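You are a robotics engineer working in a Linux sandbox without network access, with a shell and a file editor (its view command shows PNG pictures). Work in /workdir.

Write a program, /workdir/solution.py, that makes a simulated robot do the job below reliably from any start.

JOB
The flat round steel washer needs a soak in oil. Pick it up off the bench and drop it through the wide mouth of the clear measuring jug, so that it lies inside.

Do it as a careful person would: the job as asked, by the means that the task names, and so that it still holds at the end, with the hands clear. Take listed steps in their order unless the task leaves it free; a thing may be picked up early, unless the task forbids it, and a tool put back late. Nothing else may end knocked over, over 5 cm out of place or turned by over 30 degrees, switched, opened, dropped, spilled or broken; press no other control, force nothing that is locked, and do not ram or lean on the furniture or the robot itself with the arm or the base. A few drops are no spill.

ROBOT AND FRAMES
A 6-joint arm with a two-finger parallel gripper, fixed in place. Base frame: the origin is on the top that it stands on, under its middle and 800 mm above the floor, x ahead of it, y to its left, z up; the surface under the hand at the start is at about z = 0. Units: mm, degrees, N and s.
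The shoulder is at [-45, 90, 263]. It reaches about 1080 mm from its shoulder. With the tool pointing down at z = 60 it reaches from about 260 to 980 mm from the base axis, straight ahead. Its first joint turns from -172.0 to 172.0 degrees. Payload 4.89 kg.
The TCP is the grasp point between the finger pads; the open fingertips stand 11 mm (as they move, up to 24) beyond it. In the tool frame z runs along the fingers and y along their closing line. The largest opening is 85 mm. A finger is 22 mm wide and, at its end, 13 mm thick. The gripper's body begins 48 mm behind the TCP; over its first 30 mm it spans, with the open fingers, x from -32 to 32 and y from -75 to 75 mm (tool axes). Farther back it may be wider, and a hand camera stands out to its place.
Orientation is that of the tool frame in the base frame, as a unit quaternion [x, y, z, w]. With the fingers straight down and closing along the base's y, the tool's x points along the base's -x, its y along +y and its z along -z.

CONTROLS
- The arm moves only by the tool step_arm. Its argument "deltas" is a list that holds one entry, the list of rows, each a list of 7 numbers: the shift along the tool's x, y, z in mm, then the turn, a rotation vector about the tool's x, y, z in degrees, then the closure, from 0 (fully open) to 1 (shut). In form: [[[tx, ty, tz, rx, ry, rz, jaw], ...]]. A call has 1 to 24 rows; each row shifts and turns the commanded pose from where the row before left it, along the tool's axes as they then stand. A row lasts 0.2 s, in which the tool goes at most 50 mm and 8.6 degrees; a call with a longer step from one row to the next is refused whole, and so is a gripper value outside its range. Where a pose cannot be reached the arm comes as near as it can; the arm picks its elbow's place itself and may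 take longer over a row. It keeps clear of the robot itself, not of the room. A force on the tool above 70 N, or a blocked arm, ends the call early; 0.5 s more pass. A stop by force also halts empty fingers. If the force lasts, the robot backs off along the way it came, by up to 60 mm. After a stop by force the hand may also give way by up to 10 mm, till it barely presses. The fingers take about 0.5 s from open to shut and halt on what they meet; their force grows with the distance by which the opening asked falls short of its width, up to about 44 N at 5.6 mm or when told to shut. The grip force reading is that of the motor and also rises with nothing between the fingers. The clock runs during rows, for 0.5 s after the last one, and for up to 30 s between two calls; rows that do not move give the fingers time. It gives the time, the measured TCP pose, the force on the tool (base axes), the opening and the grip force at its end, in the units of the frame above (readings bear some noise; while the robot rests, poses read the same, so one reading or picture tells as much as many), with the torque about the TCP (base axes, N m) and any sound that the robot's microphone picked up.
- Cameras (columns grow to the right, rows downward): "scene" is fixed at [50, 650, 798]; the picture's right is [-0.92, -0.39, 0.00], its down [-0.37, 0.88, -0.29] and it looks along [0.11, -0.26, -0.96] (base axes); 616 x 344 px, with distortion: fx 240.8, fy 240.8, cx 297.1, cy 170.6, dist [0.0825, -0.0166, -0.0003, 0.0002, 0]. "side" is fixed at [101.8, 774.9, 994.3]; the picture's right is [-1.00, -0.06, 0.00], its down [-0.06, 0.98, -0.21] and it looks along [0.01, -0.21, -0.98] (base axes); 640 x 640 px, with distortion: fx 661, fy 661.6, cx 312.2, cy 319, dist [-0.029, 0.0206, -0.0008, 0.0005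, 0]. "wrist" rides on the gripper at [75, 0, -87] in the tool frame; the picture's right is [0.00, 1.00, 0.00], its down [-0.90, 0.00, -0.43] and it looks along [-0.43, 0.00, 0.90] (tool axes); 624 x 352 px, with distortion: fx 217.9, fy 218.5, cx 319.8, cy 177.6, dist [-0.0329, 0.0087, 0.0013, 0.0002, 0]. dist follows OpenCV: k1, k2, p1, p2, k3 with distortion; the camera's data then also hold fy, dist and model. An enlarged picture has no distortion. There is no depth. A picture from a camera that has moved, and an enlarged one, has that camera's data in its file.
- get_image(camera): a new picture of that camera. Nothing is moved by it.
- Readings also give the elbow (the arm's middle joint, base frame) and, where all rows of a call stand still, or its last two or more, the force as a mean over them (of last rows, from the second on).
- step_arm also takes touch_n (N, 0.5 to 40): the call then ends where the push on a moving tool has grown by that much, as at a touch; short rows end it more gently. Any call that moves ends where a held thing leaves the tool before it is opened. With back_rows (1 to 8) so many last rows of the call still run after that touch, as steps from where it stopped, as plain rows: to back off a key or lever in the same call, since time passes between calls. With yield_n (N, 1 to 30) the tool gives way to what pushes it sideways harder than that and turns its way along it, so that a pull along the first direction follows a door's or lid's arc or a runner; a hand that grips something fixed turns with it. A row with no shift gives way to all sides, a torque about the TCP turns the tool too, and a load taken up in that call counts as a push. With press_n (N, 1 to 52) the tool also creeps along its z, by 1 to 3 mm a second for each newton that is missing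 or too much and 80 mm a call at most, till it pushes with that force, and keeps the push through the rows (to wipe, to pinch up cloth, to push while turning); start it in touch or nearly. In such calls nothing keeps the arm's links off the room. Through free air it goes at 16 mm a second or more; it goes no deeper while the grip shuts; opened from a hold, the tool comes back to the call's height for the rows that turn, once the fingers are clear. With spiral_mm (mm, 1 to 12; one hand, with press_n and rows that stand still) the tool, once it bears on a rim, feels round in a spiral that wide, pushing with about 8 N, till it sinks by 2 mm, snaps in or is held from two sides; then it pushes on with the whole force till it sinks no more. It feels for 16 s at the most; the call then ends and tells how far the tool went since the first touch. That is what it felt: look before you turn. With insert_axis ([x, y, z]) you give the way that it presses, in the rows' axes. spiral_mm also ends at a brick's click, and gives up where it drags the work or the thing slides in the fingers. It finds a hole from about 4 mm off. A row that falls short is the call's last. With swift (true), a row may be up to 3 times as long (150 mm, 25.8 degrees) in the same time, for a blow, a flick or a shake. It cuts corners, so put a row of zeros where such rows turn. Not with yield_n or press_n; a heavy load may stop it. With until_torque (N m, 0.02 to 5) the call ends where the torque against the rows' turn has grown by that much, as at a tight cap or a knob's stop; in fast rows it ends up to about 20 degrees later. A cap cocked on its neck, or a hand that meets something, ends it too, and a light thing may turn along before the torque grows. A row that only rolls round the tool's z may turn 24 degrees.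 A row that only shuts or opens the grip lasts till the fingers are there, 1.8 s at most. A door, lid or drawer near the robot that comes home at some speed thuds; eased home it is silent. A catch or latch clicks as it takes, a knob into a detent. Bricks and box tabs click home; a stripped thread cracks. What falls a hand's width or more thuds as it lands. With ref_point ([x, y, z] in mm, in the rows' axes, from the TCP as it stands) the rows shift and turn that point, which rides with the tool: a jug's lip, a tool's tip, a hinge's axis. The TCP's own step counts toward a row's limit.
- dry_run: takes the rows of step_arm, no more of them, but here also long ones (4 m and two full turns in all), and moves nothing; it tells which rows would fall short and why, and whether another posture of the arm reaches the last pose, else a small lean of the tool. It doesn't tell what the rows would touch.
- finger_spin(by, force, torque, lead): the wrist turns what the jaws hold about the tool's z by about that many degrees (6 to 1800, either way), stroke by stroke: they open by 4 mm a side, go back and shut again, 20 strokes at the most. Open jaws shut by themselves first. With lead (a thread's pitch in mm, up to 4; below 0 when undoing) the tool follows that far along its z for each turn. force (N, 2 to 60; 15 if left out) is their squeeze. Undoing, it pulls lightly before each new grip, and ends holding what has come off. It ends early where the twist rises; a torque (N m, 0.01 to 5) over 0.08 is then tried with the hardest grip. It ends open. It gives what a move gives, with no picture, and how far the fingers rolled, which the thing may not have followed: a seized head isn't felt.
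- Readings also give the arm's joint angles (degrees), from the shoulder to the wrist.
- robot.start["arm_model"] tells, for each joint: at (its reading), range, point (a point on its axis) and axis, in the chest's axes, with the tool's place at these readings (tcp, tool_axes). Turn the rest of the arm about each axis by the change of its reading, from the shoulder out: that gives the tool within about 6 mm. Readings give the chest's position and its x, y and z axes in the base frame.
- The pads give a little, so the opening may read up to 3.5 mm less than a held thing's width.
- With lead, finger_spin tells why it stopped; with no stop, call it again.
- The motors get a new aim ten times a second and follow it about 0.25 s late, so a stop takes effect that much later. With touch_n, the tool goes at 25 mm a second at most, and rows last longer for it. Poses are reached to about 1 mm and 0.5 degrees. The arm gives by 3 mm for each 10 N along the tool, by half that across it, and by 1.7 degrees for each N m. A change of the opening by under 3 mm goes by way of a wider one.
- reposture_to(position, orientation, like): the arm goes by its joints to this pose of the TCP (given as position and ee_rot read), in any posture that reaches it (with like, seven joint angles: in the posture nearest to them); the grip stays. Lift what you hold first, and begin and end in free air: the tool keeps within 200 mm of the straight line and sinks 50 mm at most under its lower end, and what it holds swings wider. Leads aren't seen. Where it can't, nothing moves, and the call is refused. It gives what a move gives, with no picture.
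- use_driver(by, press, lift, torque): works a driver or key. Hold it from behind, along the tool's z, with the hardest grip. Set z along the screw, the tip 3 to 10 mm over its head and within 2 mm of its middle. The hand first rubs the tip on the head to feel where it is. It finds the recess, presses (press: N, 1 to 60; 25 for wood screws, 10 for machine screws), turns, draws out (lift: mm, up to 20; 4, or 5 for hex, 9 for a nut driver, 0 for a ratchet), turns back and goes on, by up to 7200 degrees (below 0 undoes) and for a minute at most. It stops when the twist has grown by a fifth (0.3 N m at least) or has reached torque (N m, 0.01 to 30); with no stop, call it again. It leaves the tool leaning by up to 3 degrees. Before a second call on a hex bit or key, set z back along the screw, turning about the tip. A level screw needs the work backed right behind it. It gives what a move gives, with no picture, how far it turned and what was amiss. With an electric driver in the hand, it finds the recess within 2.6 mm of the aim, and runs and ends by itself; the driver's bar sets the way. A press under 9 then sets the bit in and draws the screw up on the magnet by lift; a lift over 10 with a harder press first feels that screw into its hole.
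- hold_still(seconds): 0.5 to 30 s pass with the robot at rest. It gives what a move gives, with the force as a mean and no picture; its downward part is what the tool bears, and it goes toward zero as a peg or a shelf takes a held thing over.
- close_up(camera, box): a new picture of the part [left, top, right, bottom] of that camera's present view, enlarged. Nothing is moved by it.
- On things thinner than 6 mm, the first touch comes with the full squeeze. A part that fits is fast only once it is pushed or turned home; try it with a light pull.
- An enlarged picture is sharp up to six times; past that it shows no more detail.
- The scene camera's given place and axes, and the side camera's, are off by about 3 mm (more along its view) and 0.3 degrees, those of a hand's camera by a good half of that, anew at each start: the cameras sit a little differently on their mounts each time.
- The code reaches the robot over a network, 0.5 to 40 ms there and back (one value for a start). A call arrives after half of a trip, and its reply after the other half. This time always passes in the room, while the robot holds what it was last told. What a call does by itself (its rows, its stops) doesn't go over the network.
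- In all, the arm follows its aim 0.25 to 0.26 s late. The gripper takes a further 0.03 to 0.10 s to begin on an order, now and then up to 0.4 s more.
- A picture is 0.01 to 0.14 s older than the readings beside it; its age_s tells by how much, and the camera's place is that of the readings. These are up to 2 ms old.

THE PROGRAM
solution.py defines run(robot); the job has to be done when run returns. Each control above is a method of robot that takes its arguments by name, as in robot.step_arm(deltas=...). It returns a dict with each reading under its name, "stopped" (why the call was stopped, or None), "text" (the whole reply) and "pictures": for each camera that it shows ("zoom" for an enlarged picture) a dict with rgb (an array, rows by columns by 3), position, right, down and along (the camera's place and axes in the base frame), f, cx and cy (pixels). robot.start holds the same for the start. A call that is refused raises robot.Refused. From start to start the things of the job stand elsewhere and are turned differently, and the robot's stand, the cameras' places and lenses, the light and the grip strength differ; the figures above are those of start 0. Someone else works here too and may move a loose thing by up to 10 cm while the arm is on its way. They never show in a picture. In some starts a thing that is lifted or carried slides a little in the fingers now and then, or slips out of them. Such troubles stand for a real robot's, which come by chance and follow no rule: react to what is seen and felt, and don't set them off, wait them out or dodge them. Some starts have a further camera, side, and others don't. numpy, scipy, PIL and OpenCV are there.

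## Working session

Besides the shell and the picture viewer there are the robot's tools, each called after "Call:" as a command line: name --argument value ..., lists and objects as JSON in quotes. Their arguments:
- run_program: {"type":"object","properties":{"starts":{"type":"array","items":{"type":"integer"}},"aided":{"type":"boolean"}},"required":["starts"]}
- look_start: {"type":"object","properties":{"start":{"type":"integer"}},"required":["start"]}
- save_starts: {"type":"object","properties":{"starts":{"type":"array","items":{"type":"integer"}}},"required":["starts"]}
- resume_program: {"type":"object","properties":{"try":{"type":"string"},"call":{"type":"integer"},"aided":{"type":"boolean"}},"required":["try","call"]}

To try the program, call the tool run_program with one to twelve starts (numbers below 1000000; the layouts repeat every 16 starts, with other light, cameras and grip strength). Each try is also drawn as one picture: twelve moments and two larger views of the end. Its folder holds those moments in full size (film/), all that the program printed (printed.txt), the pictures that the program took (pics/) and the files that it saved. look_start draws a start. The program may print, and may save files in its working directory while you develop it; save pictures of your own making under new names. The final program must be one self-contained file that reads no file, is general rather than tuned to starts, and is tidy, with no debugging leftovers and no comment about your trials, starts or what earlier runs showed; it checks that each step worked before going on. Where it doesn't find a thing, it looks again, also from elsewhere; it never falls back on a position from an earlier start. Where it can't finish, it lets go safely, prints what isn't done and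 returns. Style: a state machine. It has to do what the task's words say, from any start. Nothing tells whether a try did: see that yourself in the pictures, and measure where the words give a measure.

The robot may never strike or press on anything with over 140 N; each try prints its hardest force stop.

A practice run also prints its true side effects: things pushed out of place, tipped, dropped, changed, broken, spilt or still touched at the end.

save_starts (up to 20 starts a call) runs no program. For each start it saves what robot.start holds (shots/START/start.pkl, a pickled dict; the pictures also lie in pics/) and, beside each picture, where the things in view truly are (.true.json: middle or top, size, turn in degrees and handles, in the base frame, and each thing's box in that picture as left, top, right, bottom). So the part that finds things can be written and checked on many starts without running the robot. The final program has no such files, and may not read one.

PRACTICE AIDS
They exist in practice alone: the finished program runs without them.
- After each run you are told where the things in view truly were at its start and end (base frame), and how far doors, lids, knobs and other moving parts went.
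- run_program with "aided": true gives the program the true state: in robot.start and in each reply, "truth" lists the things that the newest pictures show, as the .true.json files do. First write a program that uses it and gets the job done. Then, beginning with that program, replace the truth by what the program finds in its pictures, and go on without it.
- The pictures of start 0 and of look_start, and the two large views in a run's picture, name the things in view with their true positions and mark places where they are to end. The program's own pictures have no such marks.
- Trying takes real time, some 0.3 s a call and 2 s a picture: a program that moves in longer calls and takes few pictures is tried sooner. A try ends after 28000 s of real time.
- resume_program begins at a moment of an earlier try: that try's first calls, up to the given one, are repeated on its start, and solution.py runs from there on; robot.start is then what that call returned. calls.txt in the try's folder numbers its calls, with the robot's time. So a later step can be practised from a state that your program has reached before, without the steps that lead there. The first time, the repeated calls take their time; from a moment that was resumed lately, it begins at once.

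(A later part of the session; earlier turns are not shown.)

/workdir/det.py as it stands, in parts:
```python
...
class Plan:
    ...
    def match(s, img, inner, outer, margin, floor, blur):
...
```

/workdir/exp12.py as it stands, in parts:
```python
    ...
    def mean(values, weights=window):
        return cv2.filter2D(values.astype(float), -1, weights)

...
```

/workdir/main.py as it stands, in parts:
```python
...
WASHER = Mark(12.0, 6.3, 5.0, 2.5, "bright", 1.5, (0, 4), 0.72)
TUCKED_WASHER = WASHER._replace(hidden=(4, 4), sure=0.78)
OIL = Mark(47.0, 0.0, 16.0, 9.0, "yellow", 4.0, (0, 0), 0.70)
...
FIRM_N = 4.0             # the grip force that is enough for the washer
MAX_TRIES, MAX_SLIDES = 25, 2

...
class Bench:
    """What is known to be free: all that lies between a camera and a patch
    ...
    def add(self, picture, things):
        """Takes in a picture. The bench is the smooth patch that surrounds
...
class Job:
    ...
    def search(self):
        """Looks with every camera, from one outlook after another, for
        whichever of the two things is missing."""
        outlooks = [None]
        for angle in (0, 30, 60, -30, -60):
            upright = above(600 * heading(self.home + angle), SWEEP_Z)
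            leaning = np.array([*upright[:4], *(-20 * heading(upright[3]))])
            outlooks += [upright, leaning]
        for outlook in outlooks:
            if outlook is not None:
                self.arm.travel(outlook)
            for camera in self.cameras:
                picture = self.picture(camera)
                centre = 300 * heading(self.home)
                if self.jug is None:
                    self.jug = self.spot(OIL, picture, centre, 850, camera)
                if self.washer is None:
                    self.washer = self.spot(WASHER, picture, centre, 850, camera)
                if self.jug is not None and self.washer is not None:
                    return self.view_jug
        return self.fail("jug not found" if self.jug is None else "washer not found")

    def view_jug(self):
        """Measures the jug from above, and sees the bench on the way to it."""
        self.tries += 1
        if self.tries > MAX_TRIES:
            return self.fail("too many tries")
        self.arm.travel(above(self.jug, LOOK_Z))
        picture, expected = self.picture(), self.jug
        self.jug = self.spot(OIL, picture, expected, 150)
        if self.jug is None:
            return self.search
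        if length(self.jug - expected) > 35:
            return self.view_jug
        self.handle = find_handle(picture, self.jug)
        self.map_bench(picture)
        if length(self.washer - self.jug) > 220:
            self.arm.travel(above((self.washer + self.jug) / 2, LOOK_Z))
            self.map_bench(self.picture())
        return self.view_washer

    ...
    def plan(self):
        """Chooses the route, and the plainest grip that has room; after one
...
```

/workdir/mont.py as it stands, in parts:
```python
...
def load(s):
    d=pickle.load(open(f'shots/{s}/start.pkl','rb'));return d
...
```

Call:
run_program --starts '[4,5,10,12,17,9]' --aided true

```text
start 4: the program ran to its end; ended at 416 s after 326 calls; force stops 0; side effects: module was pushed out of place; picture: runs/069_start4/film.png
truly, at the start (base frame, mm): washer middle [358.0, 488.0, 1.0], turned -147.0 degrees; measuring jug middle [712.0, 504.0, 73.0], turned 114.0 degrees; lid thumb screw middle [422.0, 205.0, 69.0], turned -139.0 degrees; lid thumb screw middle [544.0, 311.0, 69.0], turned -139.0 degrees; bolt middle [414.0, 429.0, 9.0], turned -135.0 degrees; module lid middle [520.0, 216.0, 70.0], turned -139.0 degrees; lid thumb screw middle [495.0, 120.0, 69.0], turned -139.0 degrees; electronic module middle [512.0, 225.0, 30.0], turned -139.0 degrees
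truly, at the end (base frame, mm): washer middle [379.0, 295.0, 1.0], turned -99.0 degrees; measuring jug middle [712.0, 504.0, 73.0], turned 114.0 degrees; bench scale middle [537.0, -184.0, 9.0], turned -135.0 degrees; ink pad middle [633.0, -17.0, 8.0], turned -135.0 degrees; bench scale tare button middle [432.0, -165.0, 19.0], slid to -0.0 (shut 0.0, open 2.0)
truly, parts that move: left bench drawer slides from 0 (shut) to 360 (open) mm: 0 at the start, 0 to 0 on the way, 0 at the end; contact pins slides from 0 (shut) to 2 (open) mm: -0 at the start, -0 to -0 on the way, -0 at the end; bench scale tare button slides from 0 (shut) to 2 (open) mm: -0 at the start, -0 to -0 on the way, -0 at the end
Not done: the washer is not known to be in the jug (washer not found).

start 5: the program ran to its end; ended at 621 s after 400 calls; force stops 0; side effects: none; picture: runs/069_start5/film.png
truly, at the start (base frame, mm): washer middle [370.0, 524.0, 1.0], turned 47.0 degrees; measuring jug middle [744.0, 539.0, 73.0], turned 89.0 degrees; lid thumb screw middle [422.0, 205.0, 69.0], turned -139.0 degrees; module lid middle [520.0, 216.0, 70.0], turned -139.0 degrees; lid thumb screw middle [495.0, 120.0, 69.0], turned -139.0 degrees; lid thumb screw middle [544.0, 311.0, 69.0], turned -139.0 degrees; lid thumb screw middle [618.0, 227.0, 69.0], turned -139.0 degrees; electronic module middle [512.0, 225.0, 30.0], turned -139.0 degrees
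truly, at the end (base frame, mm): washer middle [424.0, 394.0, 1.0], turned 48.0 degrees; measuring jug middle [744.0, 539.0, 73.0], turned 89.0 degrees; lid thumb screw middle [535.0, 351.0, 69.0], turned -142.0 degrees; lid thumb screw middle [407.0, 251.0, 69.0], turned -142.0 degrees; module lid middle [506.0, 257.0, 70.0], turned -142.0 degrees; bolt middle [380.0, 327.0, 9.0], turned -135.0 degrees; lid thumb screw middle [604.0, 263.0, 69.0], turned -142.0 degrees; electronic module middle [498.0, 267.0, 30.0], turned -142.0 degrees; lid thumb screw middle [476.0, 163.0, 69.0], turned -142.0 degrees; left bench drawer middle [368.0, 339.0, -125.0], slid to 0.0 (shut 0.0, open 360.0)
truly, parts that move: left bench drawer slides from 0 (shut) to 360 (open) mm: 0 at the start, 0 to 0 on the way, 0 at the end; contact pins slides from 0 (shut) to 2 (open) mm: -0 at the start, -0 to -0 on the way, -0 at the end; red nest clamp turns from -2 (shut) to 95 (open) degrees: 95 at the start, 95 to 95 on the way, 95 at the end
Done: the washer lies in the jug.

start 10: the program ran to its end; ended at 583 s after 453 calls; force stops 0; side effects: module was pushed out of place; picture: runs/069_start10/film.png
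truly, at the start (base frame, mm): washer middle [-1.0, 431.0, 1.0], turned -114.0 degrees; measuring jug middle [143.0, 914.0, 73.0], turned 135.0 degrees; lid thumb screw middle [153.0, 443.0, 69.0], turned -94.0 degrees; lid thumb screw middle [265.0, 435.0, 69.0], turned -94.0 degrees; module lid middle [215.0, 520.0, 70.0], turned -94.0 degrees; lid thumb screw middle [165.0, 605.0, 69.0], turned -94.0 degrees; red nest clamp middle [260.0, 71.0, 222.0], turned to 95.0 degrees (shut -2.0, open 95.0); lid thumb screw middle [277.0, 597.0, 69.0], turned -94.0 degrees; electronic module middle [203.0, 521.0, 30.0], turned -94.0 degrees
truly, at the end (base frame, mm): washer middle [57.0, 507.0, 1.0], turned -149.0 degrees; measuring jug middle [143.0, 914.0, 73.0], turned 135.0 degrees; red nest clamp middle [260.0, 71.0, 222.0], turned to 95.0 degrees (shut -2.0, open 95.0); bench scale middle [510.0, 250.0, 9.0], turned -90.0 degrees; bench scale tare button middle [422.0, 189.0, 19.0], slid to -0.0 (shut 0.0, open 2.0)
truly, parts that move: red nest clamp turns from -2 (shut) to 95 (open) degrees: 95 at the start, 95 to 95 on the way, 95 at the end; left bench drawer slides from 0 (shut) to 360 (open) mm: 0 at the start, 0 to 0 on the way, 0 at the end; contact pins slides from 0 (shut) to 2 (open) mm: -0 at the start, -0 to -0 on the way, -0 at the end; bench scale tare button slides from 0 (shut) to 2 (open) mm: -0 at the start, -0 to -0 on the way, -0 at the end
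Not done: the washer is not known to be in the jug (washer not found).

start 12: the program ran to its end; ended at 618 s after 412 calls; force stops 0; side effects: none; picture: runs/069_start12/film.png
truly, at the start (base frame, mm): washer middle [230.0, 317.0, 1.0], turned -64.0 degrees; measuring jug middle [682.0, 366.0, 73.0], turned -140.0 degrees; lid thumb screw middle [457.0, 169.0, 69.0], turned -139.0 degrees; lid thumb screw middle [531.0, 85.0, 69.0], turned -139.0 degrees; module lid middle [555.0, 180.0, 70.0], turned -139.0 degrees; red nest clamp middle [269.0, -169.0, 222.0], turned to 95.0 degrees (shut -2.0, open 95.0); lid thumb screw middle [579.0, 276.0, 69.0], turned -139.0 degrees; electronic module middle [547.0, 189.0, 30.0], turned -139.0 degrees; lid thumb screw middle [653.0, 191.0, 69.0], turned -139.0 degrees
truly, at the end (base frame, mm): washer middle [514.0, 327.0, 1.0], turned -163.0 degrees; measuring jug middle [682.0, 366.0, 73.0], turned -140.0 degrees; lid thumb screw middle [558.0, 288.0, 69.0], turned -147.0 degrees; module lid middle [520.0, 197.0, 70.0], turned -147.0 degrees; lid thumb screw middle [422.0, 201.0, 69.0], turned -147.0 degrees; lid thumb screw middle [619.0, 194.0, 69.0], turned -147.0 degrees; electronic module middle [514.0, 207.0, 30.0], turned -147.0 degrees; lid thumb screw middle [482.0, 106.0, 69.0], turned -147.0 degrees; bolt middle [320.0, 387.0, 9.0], turned -135.0 degrees; left bench drawer middle [403.0, 304.0, -125.0], slid to 0.0 (shut 0.0, open 360.0)
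truly, parts that move: red nest clamp turns from -2 (shut) to 95 (open) degrees: 95 at the start, 95 to 95 on the way, 95 at the end; left bench drawer slides from 0 (shut) to 360 (open) mm: 0 at the start, 0 to 0 on the way, 0 at the end; bench scale tare button slides from 0 (shut) to 2 (open) mm: -0 at the start, -0 to -0 on the way, -0 at the end; contact pins slides from 0 (shut) to 2 (open) mm: -0 at the start, -0 to -0 on the way, -0 at the end
Done: the washer lies in the jug.

start 17: the program ran to its end; ended at 627 s after 409 calls; force stops 0; side effects: none; picture: runs/069_start17/film.png
truly, at the start (base frame, mm): washer middle [-20.0, 744.0, 1.0], turned 11.0 degrees; measuring jug middle [118.0, 785.0, 73.0], turned -114.0 degrees; lid thumb screw middle [165.0, 555.0, 69.0], turned -94.0 degrees; module lid middle [215.0, 470.0, 70.0], turned -94.0 degrees; lid thumb screw middle [277.0, 547.0, 69.0], turned -94.0 degrees; lid thumb screw middle [153.0, 393.0, 69.0], turned -94.0 degrees; lid thumb screw middle [265.0, 385.0, 69.0], turned -94.0 degrees; electronic module middle [203.0, 471.0, 30.0], turned -94.0 degrees; bolt middle [-10.0, 571.0, 9.0], turned -90.0 degrees
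truly, at the end (base frame, mm): washer middle [34.0, 550.0, 1.0], turned -57.0 degrees; measuring jug middle [118.0, 785.0, 73.0], turned -114.0 degrees; lid thumb screw middle [142.0, 559.0, 69.0], turned -99.0 degrees; lid thumb screw middle [117.0, 399.0, 69.0], turned -99.0 degrees; module lid middle [185.0, 470.0, 70.0], turned -99.0 degrees; bolt middle [-10.0, 571.0, 9.0], turned -90.0 degrees; lid thumb screw middle [253.0, 542.0, 69.0], turned -99.0 degrees; electronic module middle [173.0, 472.0, 30.0], turned -99.0 degrees; lid thumb screw middle [228.0, 382.0, 69.0], turned -99.0 degrees; left bench drawer middle [20.0, 450.0, -125.0], slid to 0.0 (shut 0.0, open 360.0)
truly, parts that move: left bench drawer slides from 0 (shut) to 360 (open) mm: 0 at the start, 0 to 0 on the way, 0 at the end; contact pins slides from 0 (shut) to 2 (open) mm: -0 at the start, -0 to -0 on the way, -0 at the end
Done: the washer lies in the jug.

start 9: the program ran to its end; ended at 571 s after 440 calls; force stops 0; side effects: module was pushed out of place; picture: runs/069_start9/film.png
truly, at the start (base frame, mm): washer middle [81.0, 663.0, 1.0], turned -71.0 degrees; measuring jug middle [265.0, 669.0, 73.0], turned 178.0 degrees; lid thumb screw middle [215.0, 555.0, 69.0], turned -94.0 degrees; module lid middle [265.0, 470.0, 70.0], turned -94.0 degrees; lid thumb screw middle [204.0, 393.0, 69.0], turned -94.0 degrees; lid thumb screw middle [327.0, 547.0, 69.0], turned -94.0 degrees; lid thumb screw middle [315.0, 385.0, 69.0], turned -94.0 degrees; electronic module middle [253.0, 471.0, 30.0], turned -94.0 degrees
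truly, at the end (base frame, mm): measuring jug middle [265.0, 669.0, 73.0], turned 178.0 degrees; red nest clamp middle [310.0, 21.0, 222.0], turned to 95.0 degrees (shut -2.0, open 95.0); bench scale tare button middle [472.0, 138.0, 19.0], slid to -0.0 (shut 0.0, open 2.0); bench scale middle [560.0, 200.0, 9.0], turned -90.0 degrees; tester power switch middle [458.0, -120.0, 53.0], turned to 0.0 degrees (shut 0.0, open 90.0)
truly, parts that move: left bench drawer slides from 0 (shut) to 360 (open) mm: 0 at the start, 0 to 0 on the way, 0 at the end; contact pins slides from 0 (shut) to 2 (open) mm: -0 at the start, -0 to -0 on the way, -0 at the end; bench scale tare button slides from 0 (shut) to 2 (open) mm: -0 at the start, -0 to -0 on the way, -0 at the end; red nest clamp turns from -2 (shut) to 95 (open) degrees: 95 at the start, 95 to 95 on the way, 95 at the end; tester power switch turns from 0 (shut) to 90 (open) degrees: 0 at the start, 0 to 0 on the way, 0 at the end
Not done: the washer is not known to be in the jug (washer not found).
```

```bash
cd /workdir && for d in runs/069_*; do echo $d; cat $d/events.txt; echo $(grep -o -E "^[a-z_]+->" $d/log.txt | tr -d '>\n' | sed 's/view_washer/V/g; s/view_jug/J/g;s/plan-reach/R/g;s/grasp-carry-recover/slip/g'); done
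```

```text
runs/069_start10
washer seen along 51 behind tips 12
   fetched: tries 7 slides 1 module moved 16 turned 0
washer seen along 29 behind tips 12
      (no truth for electronic module )
   FAILED washer not found tries 1 slides 0 module moved 0
search-J-V-R-slip-V-R-slip-V-R-slip-V-R-grasp-carry-J-V-R-V-R-V-R-V-R-slide_in-grasp-pull-V-R-grasp-recover-V-R-grasp-carry-J-V-search-finish-
runs/069_start12
washer seen along -17 behind tips 12
   fetched: tries 8 slides 2 module moved 35 turned -7
washer seen along -52 behind tips 12
   fetched: tries 8 slides 1 module moved 19 turned -1
search-J-V-R-grasp-carry-J-V-R-V-R-V-R-V-R-slide_in-grasp-pull-V-R-slide_in-grasp-pull-V-R-slip-V-R-grasp-carry-J-V-R-V-R-V-R-V-R-slide_in-grasp-pull-V-R-slip-V-R-slip-V-R-grasp-carry-finish-
runs/069_start17
washer seen along -17 behind tips 12
   fetched: tries 9 slides 1 module moved 27 turned -7
washer seen along 7 behind tips 12
   fetched: tries 8 slides 1 module moved 27 turned 2
search-J-V-R-grasp-carry-J-V-R-V-R-V-R-V-R-slide_in-grasp-pull-V-R-slip-V-R-slip-V-R-slip-V-R-grasp-carry-J-V-R-V-R-V-R-V-R-slide_in-grasp-pull-V-R-slip-V-R-slip-V-R-grasp-carry-finish-
runs/069_start4
washer seen along -59 behind tips 12
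   fetched: tries 6 slides 1 module moved 17 turned -4
washer seen along 51 behind tips 12
      (no truth for electronic module )
   FAILED washer not found tries 1 slides 0 module moved 0
search-J-V-R-grasp-carry-J-V-R-V-R-V-R-V-R-slide_in-grasp-pull-V-R-grasp-carry-J-V-search-finish-
runs/069_start5
washer seen along -12 behind tips 12
   fetched: tries 8 slides 1 module moved 28 turned -2
washer seen along 13 behind tips 11
   fetched: tries 6 slides 1 module moved 26 turned -1
search-J-V-R-grasp-recover-V-R-slip-V-R-slip-V-R-grasp-carry-J-V-R-V-R-V-R-V-R-slide_in-grasp-pull-V-R-slip-V-R-slip-V-R-grasp-carry-J-V-R-V-R-V-R-V-R-slide_in-grasp-pull-V-R-grasp-carry-finish-
runs/069_start9
washer seen along -3 behind tips 12
   fetched: tries 9 slides 1 module moved 32 turned 4
washer seen along -43 behind tips 12
      (no truth for electronic module )
   FAILED washer not found tries 5 slides 1 module moved 0
search-J-V-R-grasp-carry-J-V-R-V-R-V-R-V-R-slide_in-grasp-pull-V-R-slip-V-R-slip-V-R-slip-V-R-grasp-carry-J-V-R-V-R-V-R-V-R-slide_in-grasp-pull-V-search-finish-
```

```bash
cd /workdir; for s in 4 10; do n=$(grep -n "^carry->view_jug" runs/069_start$s/log.txt | tail -1 | cut -d: -f1); tail -n +$n runs/069_start$s/log.txt | grep -v yellow | sed -n '2,/view_washer->search/p' | cut -c1-100 | head -14; echo; done; n=$(grep -n "^slide_in" runs/069_start9/log.txt | tail -1 | cut -d: -f1); tail -n +$((n-4)) runs/069_start9/log.txt | grep -v yellow | head -20 | cut -c1-120
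```

```text
view_jug->view_washer t265 pose[549.2, 391.7, 259.6, 35.3, -0.1, -0.3] w84.7 f0.1 washer[381.3, 291.
    bright 250 [(0.55, [378.3, 296.3])]
    bright 12.0 [(0.61, [378.3, 295.8])]
    bright 250 []
    bright 250 [(0.46, [375.3, 294.8])]
    bright 12.0 [(0.46, [377.3, 293.8])]
    bright 250 [(0.86, [376.8, 293.3]), (0.7, [430.8, 260.3]), (0.69, [354.3, 114.8])]
    bright 12.0 [(0.68, [377.3, 293.8]), (0.49, [388.3, 290.3])]
    bright 12.0 []
    bright 12.0 [(0.64, [356.3, 114.3])]
    bright 250 [(0.54, [427.8, 455.3]), (0.54, [552.3, 395.3]), (0.51, [441.3, 345.8])]
    bright 12.0 []
    bright 12.0 [(0.48, [552.8, 395.8])]
    bright 12.0 [(0.5, [442.8, 346.3])]

view_jug->view_washer t428 pose[109.7, 702.3, 255.8, 81.6, -0.2, -0.6] w85.4 f0.0 washer[63.2, 506.6
    bright 250 []
    bright 250 []
    bright 250 [(0.55, [54.2, 506.6])]
    bright 12.0 [(0.68, [55.2, 505.6])]
    bright 250 [(0.8, [52.7, 503.6]), (0.73, [168.2, 331.1]), (0.65, [112.7, 493.1])]
    bright 12.0 [(0.78, [54.7, 504.6])]
    bright 12.0 [(0.66, [168.7, 332.6])]
    bright 12.0 []
    bright 250 [(0.69, [57.2, 502.1]), (0.58, [57.2, 520.1]), (0.55, [61.7, 598.1])]
    bright 12.0 [(0.68, [56.2, 502.6])]
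    bright 12.0 []
    bright 12.0 [(0.51, [61.2, 600.6])]
    bright 250 [(0.66, [159.2, 334.1]), (0.64, [157.7, 451.1]), (0.62, [-61.3, 520.1])]

    bright 12.0 [(0.93, [134.5, 518.9])]
   stop [119.4, 529.8, 54.1] [-0.4, -0.3, -0.5] stopped in row 3: the force on t 
reach->slide_in t398 pose[119.4, 529.8, 54.1, -23.9, -27.2, 12.4] w36.0 f0.0 washer[134.5, 518.9] jug[279.1, 669.6] 
   stop [133.8, 518.1, 25.3] [0.8, 0.8, 0.5] stopped in row 5: the force on t 
slide_in->grasp t405 pose[133.8, 518.1, 25.3, -24.4, -27.5, 12.2] w36.0 f0.1 washer[134.5, 518.9] jug[279.1, 669.6] 
   stop [133.8, 518.5, 26.1] [0.1, 0.4, -0.4] stopped in row 3: the force on t 
grasp->pull t414 pose[134.2, 518.7, 26.5, -24.4, -27.4, 12.2] w21.5 f3.9 washer[134.5, 518.9] jug[279.1, 669.6] 
   stop [82.5, 547.2, 32.9] [-0.3, 1.3, -0.1] stopped in row 14: the held thin 
pull->view_washer t419 pose[82.7, 547.3, 32.7, -24.3, -27.5, 12.3] w35.7 f0.1 washer[134.5, 518.9] jug[279.1, 669.6] 
    bright 250 [(0.45, [-83.0, 466.4])]
    bright 12.0 [(0.59, [-83.0, 466.9])]
    bright 250 [(0.49, [-86.0, 460.4]), (0.45, [220.0, 752.9])]
    bright 12.0 [(0.68, [-87.0, 459.4])]
    bright 12.0 []
    bright 250 [(0.47, [-80.0, 458.9])]
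    bright 12.0 [(0.57, [-80.0, 458.9])]
    bright 250 [(0.66, [163.0, 464.9]), (0.66, [113.5, 427.4]), (0.65, [115.0, 542.9])]
    bright 12.0 []
    bright 12.0 [(0.54, [116.5, 429.4])]
    bright 12.0 [(0.57, [118.0, 544.4])]
```

```bash
cd /workdir && python3 - <<'E'
import glob,re,ast,numpy as np
F=[];T=[]
for f in glob.glob('runs/069_*/log.txt'):
    cur=None;slant=False
    for l in open(f):
        m=re.search(r'washer\[([-\d.]+), ([-\d.]+)\]',l)
        if m: cur=np.array([float(m[1]),float(m[2])])
        if l.startswith('    bright 250'):
            h=ast.literal_eval(l[15:]); slant=len(h)==3 and h[2][0]>0.5
        elif l.startswith('    bright 850') or l.startswith('    bright 120'): slant=False
        elif l.startswith('    bright 12.0') and slant:
            h=ast.literal_eval(l[16:])
            if h: (T if np.linalg.norm(cur-h[0][1])<15 else F).append(h[0][0])
print('near',sorted(T)); print('far',sorted(F)[::-1][:30],len(F))
E
```

```text
near [0.68, 0.68, 0.78, 0.81, 0.81, 0.81, 0.81, 0.81, 0.82, 0.82, 0.82, 0.82, 0.83, 0.83, 0.83, 0.83, 0.83, 0.83, 0.84, 0.84, 0.84, 0.85, 0.86, 0.86]
far [0.84, 0.66, 0.64, 0.64, 0.64, 0.62, 0.61, 0.6, 0.59, 0.59, 0.58, 0.58, 0.57, 0.56, 0.56, 0.54, 0.53, 0.53, 0.52, 0.51, 0.5, 0.5, 0.5, 0.48, 0.46, 0.46] 26
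```

```bash
cd /workdir && sed -i 's/hidden=(4, 4), sure=0.78/hidden=(4, 4), sure=0.75/; s/MAX_TRIES, MAX_SLIDES = 25, 2/MAX_TRIES, MAX_SLIDES = 30, 2/' main.py && cp main.py main_v13.py && diff main_v10.py main.py; awk 'length>90' main.py; python3 -m pyflakes main.py 2>&1 | head; python3 - <<'E'
import ast,re
s=open('/workdir/main.py').read(); t=ast.parse(s)
names=set()
for n in ast.walk(t):
    if isinstance(n,(ast.FunctionDef,ast.ClassDef)): names.add(n.name)
    if isinstance(n,ast.Name) and isinstance(n.ctx,ast.Store): names.add(n.id)
print([n for n in names if len(re.findall(r'\b'+n+r'\b',s))<2])
E
```

```text
16,17c16,17
< # of "grain", and is taken if its likeness is over "sure" once so many
< # "hidden" twelfths of it are left out.
---
> # of "grain", and is taken if its likeness is over "sure". So many twelfths
> # of it may be "hidden", in the whole picture and in the close-up.
19,20c19,21
< WASHER = Mark(12.0, 6.3, 5.0, 2.5, "bright", 1.5, 4, 0.72)
< OIL = Mark(47.0, 0.0, 16.0, 9.0, "yellow", 4.0, 0, 0.70)
---
> WASHER = Mark(12.0, 6.3, 5.0, 2.5, "bright", 1.5, (0, 4), 0.72)
> TUCKED_WASHER = WASHER._replace(hidden=(4, 4), sure=0.75)
> OIL = Mark(47.0, 0.0, 16.0, 9.0, "yellow", 4.0, (0, 0), 0.70)
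56a58,61
> # Ways to look for the washer: the hand's twist from straight out, and its lean.
> UPRIGHT_LOOKS = ((0, 0.0), (120, 0.0), (-120, 0.0))
> SLANTED_LOOKS = ((-75, STEEP), (0, STEEP), (75, STEEP), (150, STEEP))
> 
62a68
> SLIDE_LENGTH = 32.0      # how far the fingers slide in under an overhang
66a73
> NUDGE_N = 12.0           # the touch that halts sliding in
68c75
< MAX_TRIES = 25
---
> MAX_TRIES, MAX_SLIDES = 30, 2
206c213
< def find_marks(picture, mark, centre, span, cell, hidden=0):
---
> def find_marks(picture, mark, centre, span, cell, hidden):
284c291
<         the things, which are given as (mark, place)."""
---
>         the things, given as (mark, place), and covers what was bare before."""
297c304,306
<         u, v, _ = project(picture, at_height(around, 0.0))
---
>         nearby = at_height(grid(picture["position"], 400, 20), 0.0).reshape(-1, 3)
>         bare = np.vstack([at_height(around, 0.0), nearby[self.room(nearby) > 10]])
>         u, v, _ = project(picture, bare)
313a323,328
>     def open_side(self, place):
>         """The mean way from a place to the bare bench round it."""
>         ways = np.tile(heading(np.arange(0, 360, 10)).T, (3, 1))
>         spots = place + np.repeat([40, 70, 100], 36)[:, None] * ways
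>         return (self.room(at_height(spots, 0.0)) > 0) @ ways / len(ways)
> 
460c475
<         self.tries = self.misses = self.topples = 0
---
>         self.tries = self.misses = self.topples = self.slides = 0
485c500,501
<         for _, place in find_marks(picture, mark, centre, span, mark.grain)[:3]:
---
>         rough, fine = mark.hidden
>         for _, place in find_marks(picture, mark, centre, span, mark.grain, rough)[:3]:
492c508
<             hits = find_marks(zoom, mark, place, mark.radius, mark.grain / 3, mark.hidden)
---
>             hits = find_marks(zoom, mark, place, mark.radius, mark.grain / 3, fine)
542,543c558,560
<         """Looks down where the washer should be; from other sides too, as
<         something may hide it. The job is done if it lies in the jug."""
---
>         """Looks down where the washer should be; from other sides and at a
>         slant too, as something may hide it. The job is done if it lies in
>         the jug."""
545c562
<         for twist in (0, 120, -120):
---
>         for twist, lean in UPRIGHT_LOOKS + SLANTED_LOOKS:
547c564,568
<             self.arm.travel(above(self.washer, LOOK_Z, yaw))
---
>             if lean:
>                 grip = grip_pose(self.washer, yaw, lean, 0.0)
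>                 self.arm.travel(within_reach(drawn_back(grip, LOOK_Z)))
>             else:
>                 self.arm.travel(above(self.washer, LOOK_Z, yaw))
549,550c570,571
<             pictures.append(picture)
<             washer = self.spot(WASHER, picture, self.washer, 250)
---
>             mark = TUCKED_WASHER if lean else WASHER
>             washer = self.spot(mark, picture, self.washer, 250)
553a575,580
>             pictures.append(picture)
>             if len(pictures) == len(UPRIGHT_LOOKS):
>                 glint, self.edge = find_glint(pictures, self.bench, self.washer, 250)
>                 if glint is not None:
>                     self.washer = glint
>                     return self.topple
555,556c582,583
<             self.washer, self.edge = find_glint(pictures, self.bench, self.washer, 250)
<             return self.search if self.washer is None else self.topple
---
>             self.washer = None
>             return self.search
619a647
>         wrist_sinks = grip[4:] @ heading(bearing(grip)) < -SLIGHT - 1
623c651
<                 or lean == STEEP and grip[4:] @ (self.washer - self.jug) < 0
---
>                 or wrist_sinks and grip[4:] @ (self.jug - self.washer) > 0
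631c659,662
<         return weight @ shortfall(room, 20) ** 2 + 6 * shortfall(gap, 45) ** 2 + twist
---
>         cost = weight @ shortfall(room, 20) ** 2 + 6 * shortfall(gap, 45) ** 2 + twist
>         if lean == STEEP:
>             cost -= 5 * grip[4:] @ self.bench.open_side(self.washer)
>         return cost
647,650c678,696
<         if arm.pose[2] > self.grip[2] + 5:
<             self.blocked.append(self.grip)
<             return self.view_washer
<         return self.grasp
---
>         if arm.pose[2] < self.grip[2] + 5:
>             return self.grasp
>         if np.isclose(length(self.grip[4:]), STEEP) and self.slides < MAX_SLIDES:
>             return self.slide_in
>         self.blocked.append(self.grip)
>         return self.view_washer
> 
>     def slide_in(self):
>         """Brings the leaning fingers in along the bench, under what overhangs
>         the washer. A loose thing may give way by the little that they need."""
>         arm, hover = self.arm, shifted(self.grip, [0, 0, 4])
>         back = at_height(-SLIDE_LENGTH * heading(hover[3]), 0.0)
>         self.slides += 1
>         if (arm.feel(shifted(arm.pose, back), shifted(hover, back))
>                 and arm.move(hover, step=3.0, touch_n=NUDGE_N)):
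>             arm.settle()
>             return self.grasp
>         self.blocked.append(self.grip)
>         return self.view_washer
python3.13: No module named pyflakes
[]
```

```bash
cd /workdir && cat > t28.py <<'E'
import pickle,sys,glob,re,numpy as np,cv2
import main as M
ims=[];n=0;tot=0
for d in sorted(glob.glob('runs/0[356][0-9]_start*')):
    if not re.match(r'runs/(035|056|057|060|061)',d): continue
    fs=sorted(glob.glob(d+'/plan*.pkl'),key=lambda f:int(re.findall(r'plan(\d+)',f)[0]))
    if not fs: continue
    views,route,grip,washer,jug=pickle.load(open(fs[min(len(fs)-1,4)],'rb')); b=M.Bench(); n+=1
    for k,(p,px) in enumerate(views):
        b.add(p,[(M.OIL,jug),(M.WASHER,washer)]); q=b.views[-1][1]; tot+=1
        if ((q>0)!=(px>0)).mean()>0.01:
            print(d,k); im=p['rgb'].copy().astype(float); im[q>0]=im[q>0]*.6+[0,100,0]; im[px>0]=im[px>0]*.6+[100,0,0]; ims.append(cv2.resize(im.astype(np.uint8),(312,176)))
print(n,'runs',tot,'views',len(ims),'changed')
if ims:
    ims=ims[:12]
    while len(ims)%4: ims.append(ims[0]*0)
    cv2.imwrite('v/b.png',np.vstack([np.hstack(ims[i:i+4]) for i in range(0,len(ims),4)])[...,::-1])
E
python3 t28.py
```

```text
runs/057_start143 4
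runs/057_start143 5
55 runs 229 views 2 changed
```

View /workdir/v/b.png

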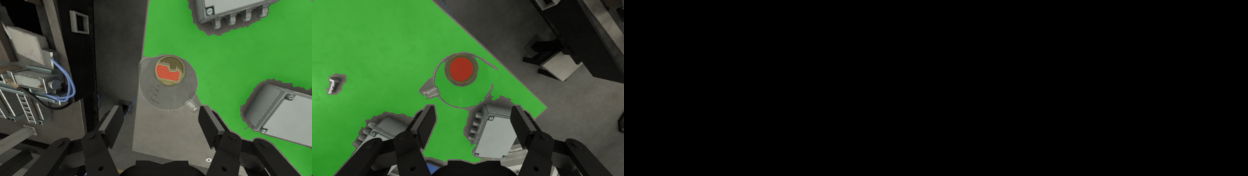

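```bash
cd /workdir && cp main.py solution.py && md5sum main.py solution.py && ls -d runs/*start1[6-9][0-9] | sed 's/.*start//' | sort -nu | tr '\n' ' '
```

```text
7776d5153d34895dc88809bc79d2dd4d  main.py
7776d5153d34895dc88809bc79d2dd4d  solution.py
160 161 162 163 164 165 166 168 
```

Call:
run_program --starts '[170,171,172,173,174,175,176,177,178,179,180,181]'

```text
start 170: the program ran to its end; ended at 91 s after 58 calls; force stops 0; side effects: none; picture: runs/070_start170/film.png
truly, at the start (base frame, mm): washer middle [-1.0, 431.0, 1.0], turned -114.0 degrees; measuring jug middle [143.0, 914.0, 73.0], turned 135.0 degrees; lid thumb screw middle [154.0, 443.0, 69.0], turned -94.0 degrees; module lid middle [215.0, 520.0, 70.0], turned -94.0 degrees; lid thumb screw middle [265.0, 435.0, 69.0], turned -94.0 degrees; lid thumb screw middle [165.0, 605.0, 69.0], turned -94.0 degrees; lid thumb screw middle [277.0, 597.0, 69.0], turned -94.0 degrees; electronic module middle [203.0, 521.0, 30.0], turned -94.0 degrees
truly, at the end (base frame, mm): washer middle [155.0, 907.0, 5.0], turned -117.0 degrees; measuring jug middle [143.0, 914.0, 73.0], turned 135.0 degrees; lid thumb screw middle [416.0, 846.0, 69.0], turned -66.0 degrees; lid thumb screw middle [165.0, 605.0, 69.0], turned -94.0 degrees; lid thumb screw middle [277.0, 597.0, 69.0], turned -94.0 degrees; lid thumb screw middle [518.0, 892.0, 69.0], turned -66.0 degrees; module lid middle [500.0, 795.0, 70.0], turned -66.0 degrees; lid thumb screw middle [482.0, 698.0, 69.0], turned -66.0 degrees
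truly, parts that move: left bench drawer slides from 0 (shut) to 360 (open) mm: 0 at the start, 0 to 0 on the way, 0 at the end; contact pins slides from 0 (shut) to 2 (open) mm: -0 at the start, -0 to -0 on the way, -0 at the end; red nest clamp turns from -2 (shut) to 95 (open) degrees: 95 at the start, 95 to 95 on the way, 95 at the end
Done: the washer lies in the jug.

start 171: the program ran to its end; ended at 96 s after 71 calls; force stops 0; side effects: none; picture: runs/070_start171/film.png
truly, at the start (base frame, mm): washer middle [104.0, 520.0, 1.0], turned 120.0 degrees; measuring jug middle [213.0, 784.0, 73.0], turned -57.0 degrees; red nest clamp middle [310.0, 121.0, 222.0], turned to 95.0 degrees (shut -2.0, open 95.0); lid thumb screw middle [315.0, 485.0, 69.0], turned -94.0 degrees; bench scale tare button middle [472.0, 238.0, 19.0], slid to -0.0 (shut 0.0, open 2.0); bench scale middle [560.0, 300.0, 9.0], turned -90.0 degrees; lid thumb screw middle [204.0, 493.0, 69.0], turned -94.0 degrees; ink pad middle [510.0, 485.0, 8.0], turned -90.0 degrees; module lid middle [265.0, 570.0, 70.0], turned -94.0 degrees
truly, at the end (base frame, mm): washer middle [181.0, 815.0, 5.0], turned 126.0 degrees; measuring jug middle [213.0, 784.0, 73.0], turned -57.0 degrees; lid thumb screw middle [215.0, 655.0, 69.0], turned -94.0 degrees; lid thumb screw middle [327.0, 647.0, 69.0], turned -94.0 degrees; module lid middle [265.0, 570.0, 70.0], turned -94.0 degrees; electronic module middle [253.0, 571.0, 30.0], turned -94.0 degrees; lid thumb screw middle [466.0, 896.0, 69.0], turned -66.0 degrees; lid thumb screw middle [204.0, 493.0, 69.0], turned -94.0 degrees; lid thumb screw middle [315.0, 485.0, 69.0], turned -94.0 degrees; lid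 thumb screw middle [532.0, 748.0, 69.0], turned -66.0 degrees; module lid middle [550.0, 845.0, 70.0], turned -66.0 degrees; bolt middle [40.0, 490.0, 9.0], turned -90.0 degrees; electronic module middle [539.0, 840.0, 30.0], turned -66.0 degrees
truly, parts that move: red nest clamp turns from -2 (shut) to 95 (open) degrees: 95 at the start, 95 to 95 on the way, 95 at the end; bench scale tare button slides from 0 (shut) to 2 (open) mm: -0 at the start, -0 to -0 on the way, -0 at the end; left bench drawer slides from 0 (shut) to 360 (open) mm: 0 at the start, 0 to 0 on the way, 0 at the end
Done: the washer lies in the jug.

start 172: the program ran to its end; ended at 207 s after 135 calls; force stops 0; side effects: none; picture: runs/070_start172/film.png
truly, at the start (base frame, mm): washer middle [230.0, 317.0, 1.0], turned -64.0 degrees; measuring jug middle [682.0, 366.0, 73.0], turned -140.0 degrees; bolt middle [320.0, 387.0, 9.0], turned -135.0 degrees
truly, at the end (base frame, mm): washer middle [692.0, 370.0, 5.0], turned -63.0 degrees; measuring jug middle [682.0, 366.0, 73.0], turned -140.0 degrees; lid thumb screw middle [579.0, 276.0, 69.0], turned -139.0 degrees; lid thumb screw middle [653.0, 191.0, 69.0], turned -139.0 degrees; module lid middle [555.0, 180.0, 70.0], turned -139.0 degrees; lid thumb screw middle [928.0, 269.0, 69.0], turned -111.0 degrees; electronic module middle [547.0, 189.0, 30.0], turned -139.0 degrees; lid thumb screw middle [870.0, 118.0, 69.0], turned -111.0 degrees; lid thumb screw middle [457.0, 169.0, 69.0], turned -139.0 degrees; module lid middle [951.0, 173.0, 70.0], turned -111.0 degrees; lid thumb screw middle [531.0, 85.0, 69.0], turned -139.0 degrees; electronic module middle [940.0, 178.0, 30.0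], turned -111.0 degrees; lid thumb screw middle [1032.0, 229.0, 69.0], turned -111.0 degrees
truly, parts that move: left bench drawer slides from 0 (shut) to 360 (open) mm: 0 at the start, 0 to 0 on the way, 0 at the end; red nest clamp turns from -2 (shut) to 95 (open) degrees: 95 at the start, 95 to 95 on the way, 95 at the end; contact pins slides from 0 (shut) to 2 (open) mm: -0 at the start, -0 to -0 on the way, -0 at the end
Done: the washer lies in the jug.

start 173: the program ran to its end; ended at 107 s after 88 calls; force stops 0; side effects: none; picture: runs/070_start173/film.png
truly, at the start (base frame, mm): washer middle [131.0, 721.0, 1.0], turned -1.0 degrees; measuring jug middle [179.0, 880.0, 73.0], turned 126.0 degrees; bolt middle [40.0, 437.0, 9.0], turned -90.0 degrees; lid thumb screw middle [204.0, 443.0, 69.0], turned -94.0 degrees
truly, at the end (base frame, mm): washer middle [188.0, 867.0, 5.0], turned 6.0 degrees; measuring jug middle [179.0, 880.0, 73.0], turned 126.0 degrees; lid thumb screw middle [215.0, 605.0, 69.0], turned -94.0 degrees; lid thumb screw middle [466.0, 846.0, 69.0], turned -66.0 degrees; lid thumb screw middle [327.0, 597.0, 69.0], turned -94.0 degrees; module lid middle [265.0, 520.0, 70.0], turned -94.0 degrees; module lid middle [550.0, 795.0, 70.0], turned -66.0 degrees; lid thumb screw middle [568.0, 892.0, 69.0], turned -66.0 degrees; lid thumb screw middle [532.0, 698.0, 69.0], turned -66.0 degrees
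truly, parts that move: left bench drawer slides from 0 (shut) to 360 (open) mm: 0 at the start, 0 to 0 on the way, 0 at the end
Done: the washer lies in the jug.

start 174: the program ran to its end; ended at 91 s after 66 calls; force stops 0; side effects: none; picture: runs/070_start174/film.png
truly, at the start (base frame, mm): washer middle [17.0, 536.0, 1.0], turned -84.0 degrees; measuring jug middle [151.0, 895.0, 73.0], turned -134.0 degrees; lid thumb screw middle [154.0, 443.0, 69.0], turned -94.0 degrees; lid thumb screw middle [165.0, 605.0, 69.0], turned -94.0 degrees; module lid middle [215.0, 520.0, 70.0], turned -94.0 degrees; bolt middle [-134.0, 500.0, 9.0], turned -90.0 degrees; lid thumb screw middle [265.0, 435.0, 69.0], turned -94.0 degrees
truly, at the end (base frame, mm): washer middle [161.0, 913.0, 5.0], turned -71.0 degrees; measuring jug middle [151.0, 895.0, 73.0], turned -134.0 degrees; lid thumb screw middle [416.0, 846.0, 69.0], turned -66.0 degrees; lid thumb screw middle [165.0, 605.0, 69.0], turned -94.0 degrees; lid thumb screw middle [277.0, 597.0, 69.0], turned -94.0 degrees; lid thumb screw middle [518.0, 892.0, 69.0], turned -66.0 degrees; module lid middle [500.0, 795.0, 70.0], turned -66.0 degrees; lid thumb screw middle [482.0, 698.0, 69.0], turned -66.0 degrees; electronic module middle [489.0, 790.0, 30.0], turned -66.0 degrees
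truly, parts that move: left bench drawer slides from 0 (shut) to 360 (open) mm: 0 at the start, 0 to 0 on the way, 0 at the end; contact pins slides from 0 (shut) to 2 (open) mm: -0 at the start, -0 to -0 on the way, -0 at the end
Done: the washer lies in the jug.

start 175: the program ran to its end; ended at 68 s after 46 calls; force stops 0; side effects: none; picture: runs/070_start175/film.png
truly, at the start (base frame, mm): washer middle [409.0, 503.0, 1.0], turned -33.0 degrees; measuring jug middle [809.0, 376.0, 73.0], turned -167.0 degrees; lid thumb screw middle [544.0, 240.0, 69.0], turned -139.0 degrees; bolt middle [435.0, 378.0, 9.0], turned -135.0 degrees; lid thumb screw middle [422.0, 134.0, 69.0], turned -139.0 degrees; module lid middle [520.0, 145.0, 70.0], turned -139.0 degrees; lid thumb screw middle [618.0, 156.0, 69.0], turned -139.0 degrees
truly, at the end (base frame, mm): washer middle [825.0, 376.0, 5.0], turned -37.0 degrees; measuring jug middle [809.0, 376.0, 73.0], turned -167.0 degrees; lid thumb screw middle [892.0, 234.0, 69.0], turned -111.0 degrees; lid thumb screw middle [997.0, 194.0, 69.0], turned -111.0 degrees; module lid middle [916.0, 138.0, 70.0], turned -111.0 degrees; lid thumb screw middle [834.0, 82.0, 69.0], turned -111.0 degrees; electronic module middle [904.0, 142.0, 30.0], turned -111.0 degrees; lid thumb screw middle [618.0, 156.0, 69.0], turned -139.0 degrees; lid thumb screw middle [544.0, 240.0, 69.0], turned -139.0 degrees; lid thumb screw middle [939.0, 42.0, 69.0], turned -111.0 degrees; module lid middle [520.0, 145.0, 70.0], turned -139.0 degrees
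truly, parts that move: left bench drawer slides from 0 (shut) to 360 (open) mm: 0 at the start, 0 to 0 on the way, 0 at the end
Done: the washer lies in the jug.

start 176: the program ran to its end; ended at 102 s after 84 calls; force stops 0; side effects: none; picture: runs/070_start176/film.png
truly, at the start (base frame, mm): washer middle [-4.0, 626.0, 1.0], turned 160.0 degrees; measuring jug middle [220.0, 818.0, 73.0], turned 12.0 degrees; lid thumb screw middle [204.0, 493.0, 69.0], turned -94.0 degrees; lid thumb screw middle [315.0, 485.0, 69.0], turned -94.0 degrees; module lid middle [265.0, 570.0, 70.0], turned -94.0 degrees; lid thumb screw middle [215.0, 655.0, 69.0], turned -94.0 degrees; lid thumb screw middle [327.0, 647.0, 69.0], turned -94.0 degrees; electronic module middle [253.0, 571.0, 30.0], turned -94.0 degrees; red nest clamp middle [310.0, 121.0, 222.0], turned to 95.0 degrees (shut -2.0, open 95.0); bolt middle [75.0, 550.0, 9.0], turned -90.0 degrees
truly, at the end (base frame, mm): washer middle [206.0, 816.0, 5.0], turned 152.0 degrees; measuring jug middle [220.0, 818.0, 73.0], turned 12.0 degrees; lid thumb screw middle [215.0, 655.0, 69.0], turned -94.0 degrees; lid thumb screw middle [327.0, 647.0, 69.0], turned -94.0 degrees; module lid middle [265.0, 570.0, 70.0], turned -94.0 degrees; lid thumb screw middle [466.0, 896.0, 69.0], turned -66.0 degrees; electronic module middle [253.0, 571.0, 30.0], turned -94.0 degrees; lid thumb screw middle [204.0, 493.0, 69.0], turned -94.0 degrees; lid thumb screw middle [532.0, 748.0, 69.0], turned -66.0 degrees; bolt middle [75.0, 550.0, 9.0], turned -90.0 degrees; lid thumb screw middle [315.0, 485.0, 69.0], turned -94.0 degrees; module lid middle [550.0, 845.0, 70.0], turned -66.0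 degrees; electronic module middle [539.0, 840.0, 30.0], turned -66.0 degrees; lid thumb screw middle [568.0, 942.0, 69.0], turned -66.0 degrees
truly, parts that move: red nest clamp turns from -2 (shut) to 95 (open) degrees: 95 at the start, 95 to 95 on the way, 95 at the end; left bench drawer slides from 0 (shut) to 360 (open) mm: 0 at the start, 0 to 0 on the way, 0 at the end
Done: the washer lies in the jug.

start 177: the program ran to its end; ended at 54 s after 49 calls; force stops 0; side effects: none; picture: runs/070_start177/film.png
truly, at the start (base frame, mm): washer middle [-20.0, 744.0, 1.0], turned 11.0 degrees; measuring jug middle [118.0, 785.0, 73.0], turned -114.0 degrees; lid thumb screw middle [265.0, 385.0, 69.0], turned -94.0 degrees; lid thumb screw middle [154.0, 393.0, 69.0], turned -94.0 degrees; module lid middle [215.0, 470.0, 70.0], turned -94.0 degrees; red nest clamp middle [260.0, 21.0, 222.0], turned to 95.0 degrees (shut -2.0, open 95.0); lid thumb screw middle [277.0, 547.0, 69.0], turned -94.0 degrees; lid thumb screw middle [165.0, 555.0, 69.0], turned -94.0 degrees
truly, at the end (base frame, mm): washer middle [126.0, 800.0, 5.0], turned 18.0 degrees; measuring jug middle [118.0, 785.0, 73.0], turned -114.0 degrees; lid thumb screw middle [165.0, 555.0, 69.0], turned -94.0 degrees; lid thumb screw middle [416.0, 796.0, 69.0], turned -66.0 degrees; lid thumb screw middle [277.0, 547.0, 69.0], turned -94.0 degrees; bolt middle [-10.0, 571.0, 9.0], turned -90.0 degrees; module lid middle [215.0, 470.0, 70.0], turned -94.0 degrees; electronic module middle [203.0, 471.0, 30.0], turned -94.0 degrees; module lid middle [500.0, 745.0, 70.0], turned -66.0 degrees; lid thumb screw middle [482.0, 648.0, 69.0], turned -66.0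 degrees
truly, parts that move: red nest clamp turns from -2 (shut) to 95 (open) degrees: 95 at the start, 95 to 95 on the way, 95 at the end; left bench drawer slides from 0 (shut) to 360 (open) mm: 0 at the start, 0 to 0 on the way, 0 at the end
Done: the washer lies in the jug.

start 178: the program ran to its end; ended at 65 s after 49 calls; force stops 0; side effects: none; picture: runs/070_start178/film.png
truly, at the start (base frame, mm): washer middle [345.0, 405.0, 1.0], turned 115.0 degrees; measuring jug middle [700.0, 312.0, 73.0], turned 80.0 degrees; lid thumb screw middle [544.0, 240.0, 69.0], turned -139.0 degrees; lid thumb screw middle [618.0, 156.0, 69.0], turned -139.0 degrees; module lid middle [520.0, 145.0, 70.0], turned -139.0 degrees; lid thumb screw middle [422.0, 134.0, 69.0], turned -139.0 degrees; lid thumb screw middle [495.0, 50.0, 69.0], turned -139.0 degrees; electronic module middle [512.0, 154.0, 30.0], turned -139.0 degrees; lid thumb screw middle [834.0, 82.0, 69.0], turned -111.0 degrees
truly, at the end (base frame, mm): washer middle [699.0, 298.0, 5.0], turned 117.0 degrees; measuring jug middle [700.0, 312.0, 73.0], turned 80.0 degrees; lid thumb screw middle [618.0, 156.0, 69.0], turned -139.0 degrees; lid thumb screw middle [544.0, 240.0, 69.0], turned -139.0 degrees; lid thumb screw middle [892.0, 234.0, 69.0], turned -111.0 degrees; module lid middle [520.0, 145.0, 70.0], turned -139.0 degrees; lid thumb screw middle [834.0, 82.0, 69.0], turned -111.0 degrees; module lid middle [916.0, 138.0, 70.0], turned -111.0 degrees; electronic module middle [512.0, 154.0, 30.0], turned -139.0 degrees; electronic module middle [904.0, 142.0, 30.0], turned -111.0 degrees; lid thumb screw middle [997.0, 194.0, 69.0], turned -111.0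 degrees; lid thumb screw middle [495.0, 50.0, 69.0], turned -139.0 degrees; lid thumb screw middle [422.0, 134.0, 69.0], turned -139.0 degrees; lid thumb screw middle [939.0, 42.0, 69.0], turned -111.0 degrees
truly, parts that move: left bench drawer slides from 0 (shut) to 360 (open) mm: 0 at the start, 0 to 0 on the way, 0 at the end
Done: the washer lies in the jug.

start 179: the program ran to its end; ended at 94 s after 63 calls; force stops 0; side effects: none; picture: runs/070_start179/film.png
truly, at the start (base frame, mm): washer middle [56.0, 450.0, 1.0], turned 45.0 degrees; measuring jug middle [265.0, 754.0, 73.0], turned 171.0 degrees; red nest clamp middle [310.0, 71.0, 222.0], turned to 95.0 degrees (shut -2.0, open 95.0); lid thumb screw middle [315.0, 435.0, 69.0], turned -94.0 degrees; lid thumb screw middle [204.0, 443.0, 69.0], turned -94.0 degrees; module lid middle [265.0, 520.0, 70.0], turned -94.0 degrees; lid thumb screw middle [327.0, 597.0, 69.0], turned -94.0 degrees; electronic module middle [253.0, 521.0, 30.0], turned -94.0 degrees; lid thumb screw middle [215.0, 605.0, 69.0], turned -94.0 degrees
truly, at the end (base frame, mm): washer middle [279.0, 751.0, 5.0], turned 78.0 degrees; measuring jug middle [265.0, 754.0, 73.0], turned 171.0 degrees; lid thumb screw middle [215.0, 605.0, 69.0], turned -94.0 degrees; lid thumb screw middle [327.0, 597.0, 69.0], turned -94.0 degrees; lid thumb screw middle [466.0, 846.0, 69.0], turned -66.0 degrees; module lid middle [265.0, 520.0, 70.0], turned -94.0 degrees; lid thumb screw middle [532.0, 698.0, 69.0], turned -66.0 degrees; module lid middle [550.0, 795.0, 70.0], turned -66.0 degrees; electronic module middle [253.0, 521.0, 30.0], turned -94.0 degrees; electronic module middle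 [539.0, 790.0, 30.0], turned -66.0 degrees; lid thumb screw middle [204.0, 443.0, 69.0], turned -94.0 degrees; lid thumb screw middle [315.0, 435.0, 69.0], turned -94.0 degrees; lid thumb screw middle [568.0, 892.0, 69.0], turned -66.0 degrees; lid thumb screw middle [634.0, 744.0, 69.0], turned -66.0 degrees
truly, parts that move: red nest clamp turns from -2 (shut) to 95 (open) degrees: 95 at the start, 95 to 95 on the way, 95 at the end; left bench drawer slides from 0 (shut) to 360 (open) mm: 0 at the start, 0 to 0 on the way, 0 at the end
Done: the washer lies in the jug.

start 180: the program ran to its end; ended at 66 s after 47 calls; force stops 0; side effects: none; picture: runs/070_start180/film.png
truly, at the start (base frame, mm): washer middle [358.0, 488.0, 1.0], turned -147.0 degrees; measuring jug middle [712.0, 503.0, 73.0], turned 114.0 degrees; lid thumb screw middle [422.0, 205.0, 69.0], turned -139.0 degrees; lid thumb screw middle [495.0, 120.0, 69.0], turned -139.0 degrees; module lid middle [520.0, 216.0, 70.0], turned -139.0 degrees; red nest clamp middle [234.0, -134.0, 222.0], turned to 95.0 degrees (shut -2.0, open 95.0); lid thumb screw middle [544.0, 311.0, 69.0], turned -139.0 degrees; lid thumb screw middle [618.0, 227.0, 69.0], turned -139.0 degrees; electronic module middle [512.0, 225.0, 30.0], turned -139.0 degrees
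truly, at the end (base frame, mm): washer middle [718.0, 488.0, 5.0], turned -144.0 degrees; measuring jug middle [712.0, 503.0, 73.0], turned 114.0 degrees; lid thumb screw middle [544.0, 311.0, 69.0], turned -139.0 degrees; lid thumb screw middle [892.0, 304.0, 69.0], turned -111.0 degrees; lid thumb screw middle [618.0, 227.0, 69.0], turned -139.0 degrees; module lid middle [520.0, 216.0, 70.0], turned -139.0 degrees; module lid middle [916.0, 209.0, 70.0], turned -111.0 degrees; lid thumb screw middle [834.0, 153.0, 69.0], turned -111.0 degrees; lid thumb screw middle [997.0, 264.0, 69.0], turned -111.0 degrees; bolt middle [414.0, 428.0, 9.0], turned -135.0 degrees; electronic module middle [905.0, 213.0, 30.0], turned -111.0 degrees; electronic module middle [512.0, 225.0, 30.0], turned -139.0 degrees
truly, parts that move: red nest clamp turns from -2 (shut) to 95 (open) degrees: 95 at the start, 95 to 95 on the way, 95 at the end; left bench drawer slides from 0 (shut) to 360 (open) mm: 0 at the start, 0 to 0 on the way, 0 at the end
Done: the washer lies in the jug.

start 181: the program ran to its end; ended at 71 s after 50 calls; force stops 0; side effects: none; picture: runs/070_start181/film.png
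truly, at the start (base frame, mm): washer middle [370.0, 524.0, 1.0], turned 47.0 degrees; measuring jug middle [744.0, 539.0, 73.0], turned 89.0 degrees; lid thumb screw middle [495.0, 120.0, 69.0], turned -139.0 degrees; lid thumb screw middle [618.0, 227.0, 69.0], turned -139.0 degrees; module lid middle [520.0, 216.0, 70.0], turned -139.0 degrees; lid thumb screw middle [422.0, 205.0, 69.0], turned -139.0 degrees; lid thumb screw middle [544.0, 311.0, 69.0], turned -139.0 degrees; lid thumb screw middle [834.0, 153.0, 69.0], turned -111.0 degrees; electronic module middle [512.0, 225.0, 30.0], turned -139.0 degrees; ink pad middle [633.0, -17.0, 8.0], turned -135.0 degrees
truly, at the end (base frame, mm): washer middle [745.0, 524.0, 5.0], turned 50.0 degrees; measuring jug middle [744.0, 539.0, 73.0], turned 89.0 degrees; lid thumb screw middle [892.0, 304.0, 69.0], turned -111.0 degrees; lid thumb screw middle [544.0, 311.0, 69.0], turned -139.0 degrees; lid thumb screw middle [618.0, 227.0, 69.0], turned -139.0 degrees; module lid middle [916.0, 209.0, 70.0], turned -111.0 degrees; lid thumb screw middle [997.0, 264.0, 69.0], turned -111.0 degrees; lid thumb screw middle [834.0, 153.0, 69.0], turned -111.0 degrees; module lid middle [520.0, 216.0, 70.0], turned -139.0 degrees
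truly, parts that move: left bench drawer slides from 0 (shut) to 360 (open) mm: 0 at the start, 0 to 0 on the way, 0 at the end
Done: the washer lies in the jug.
```

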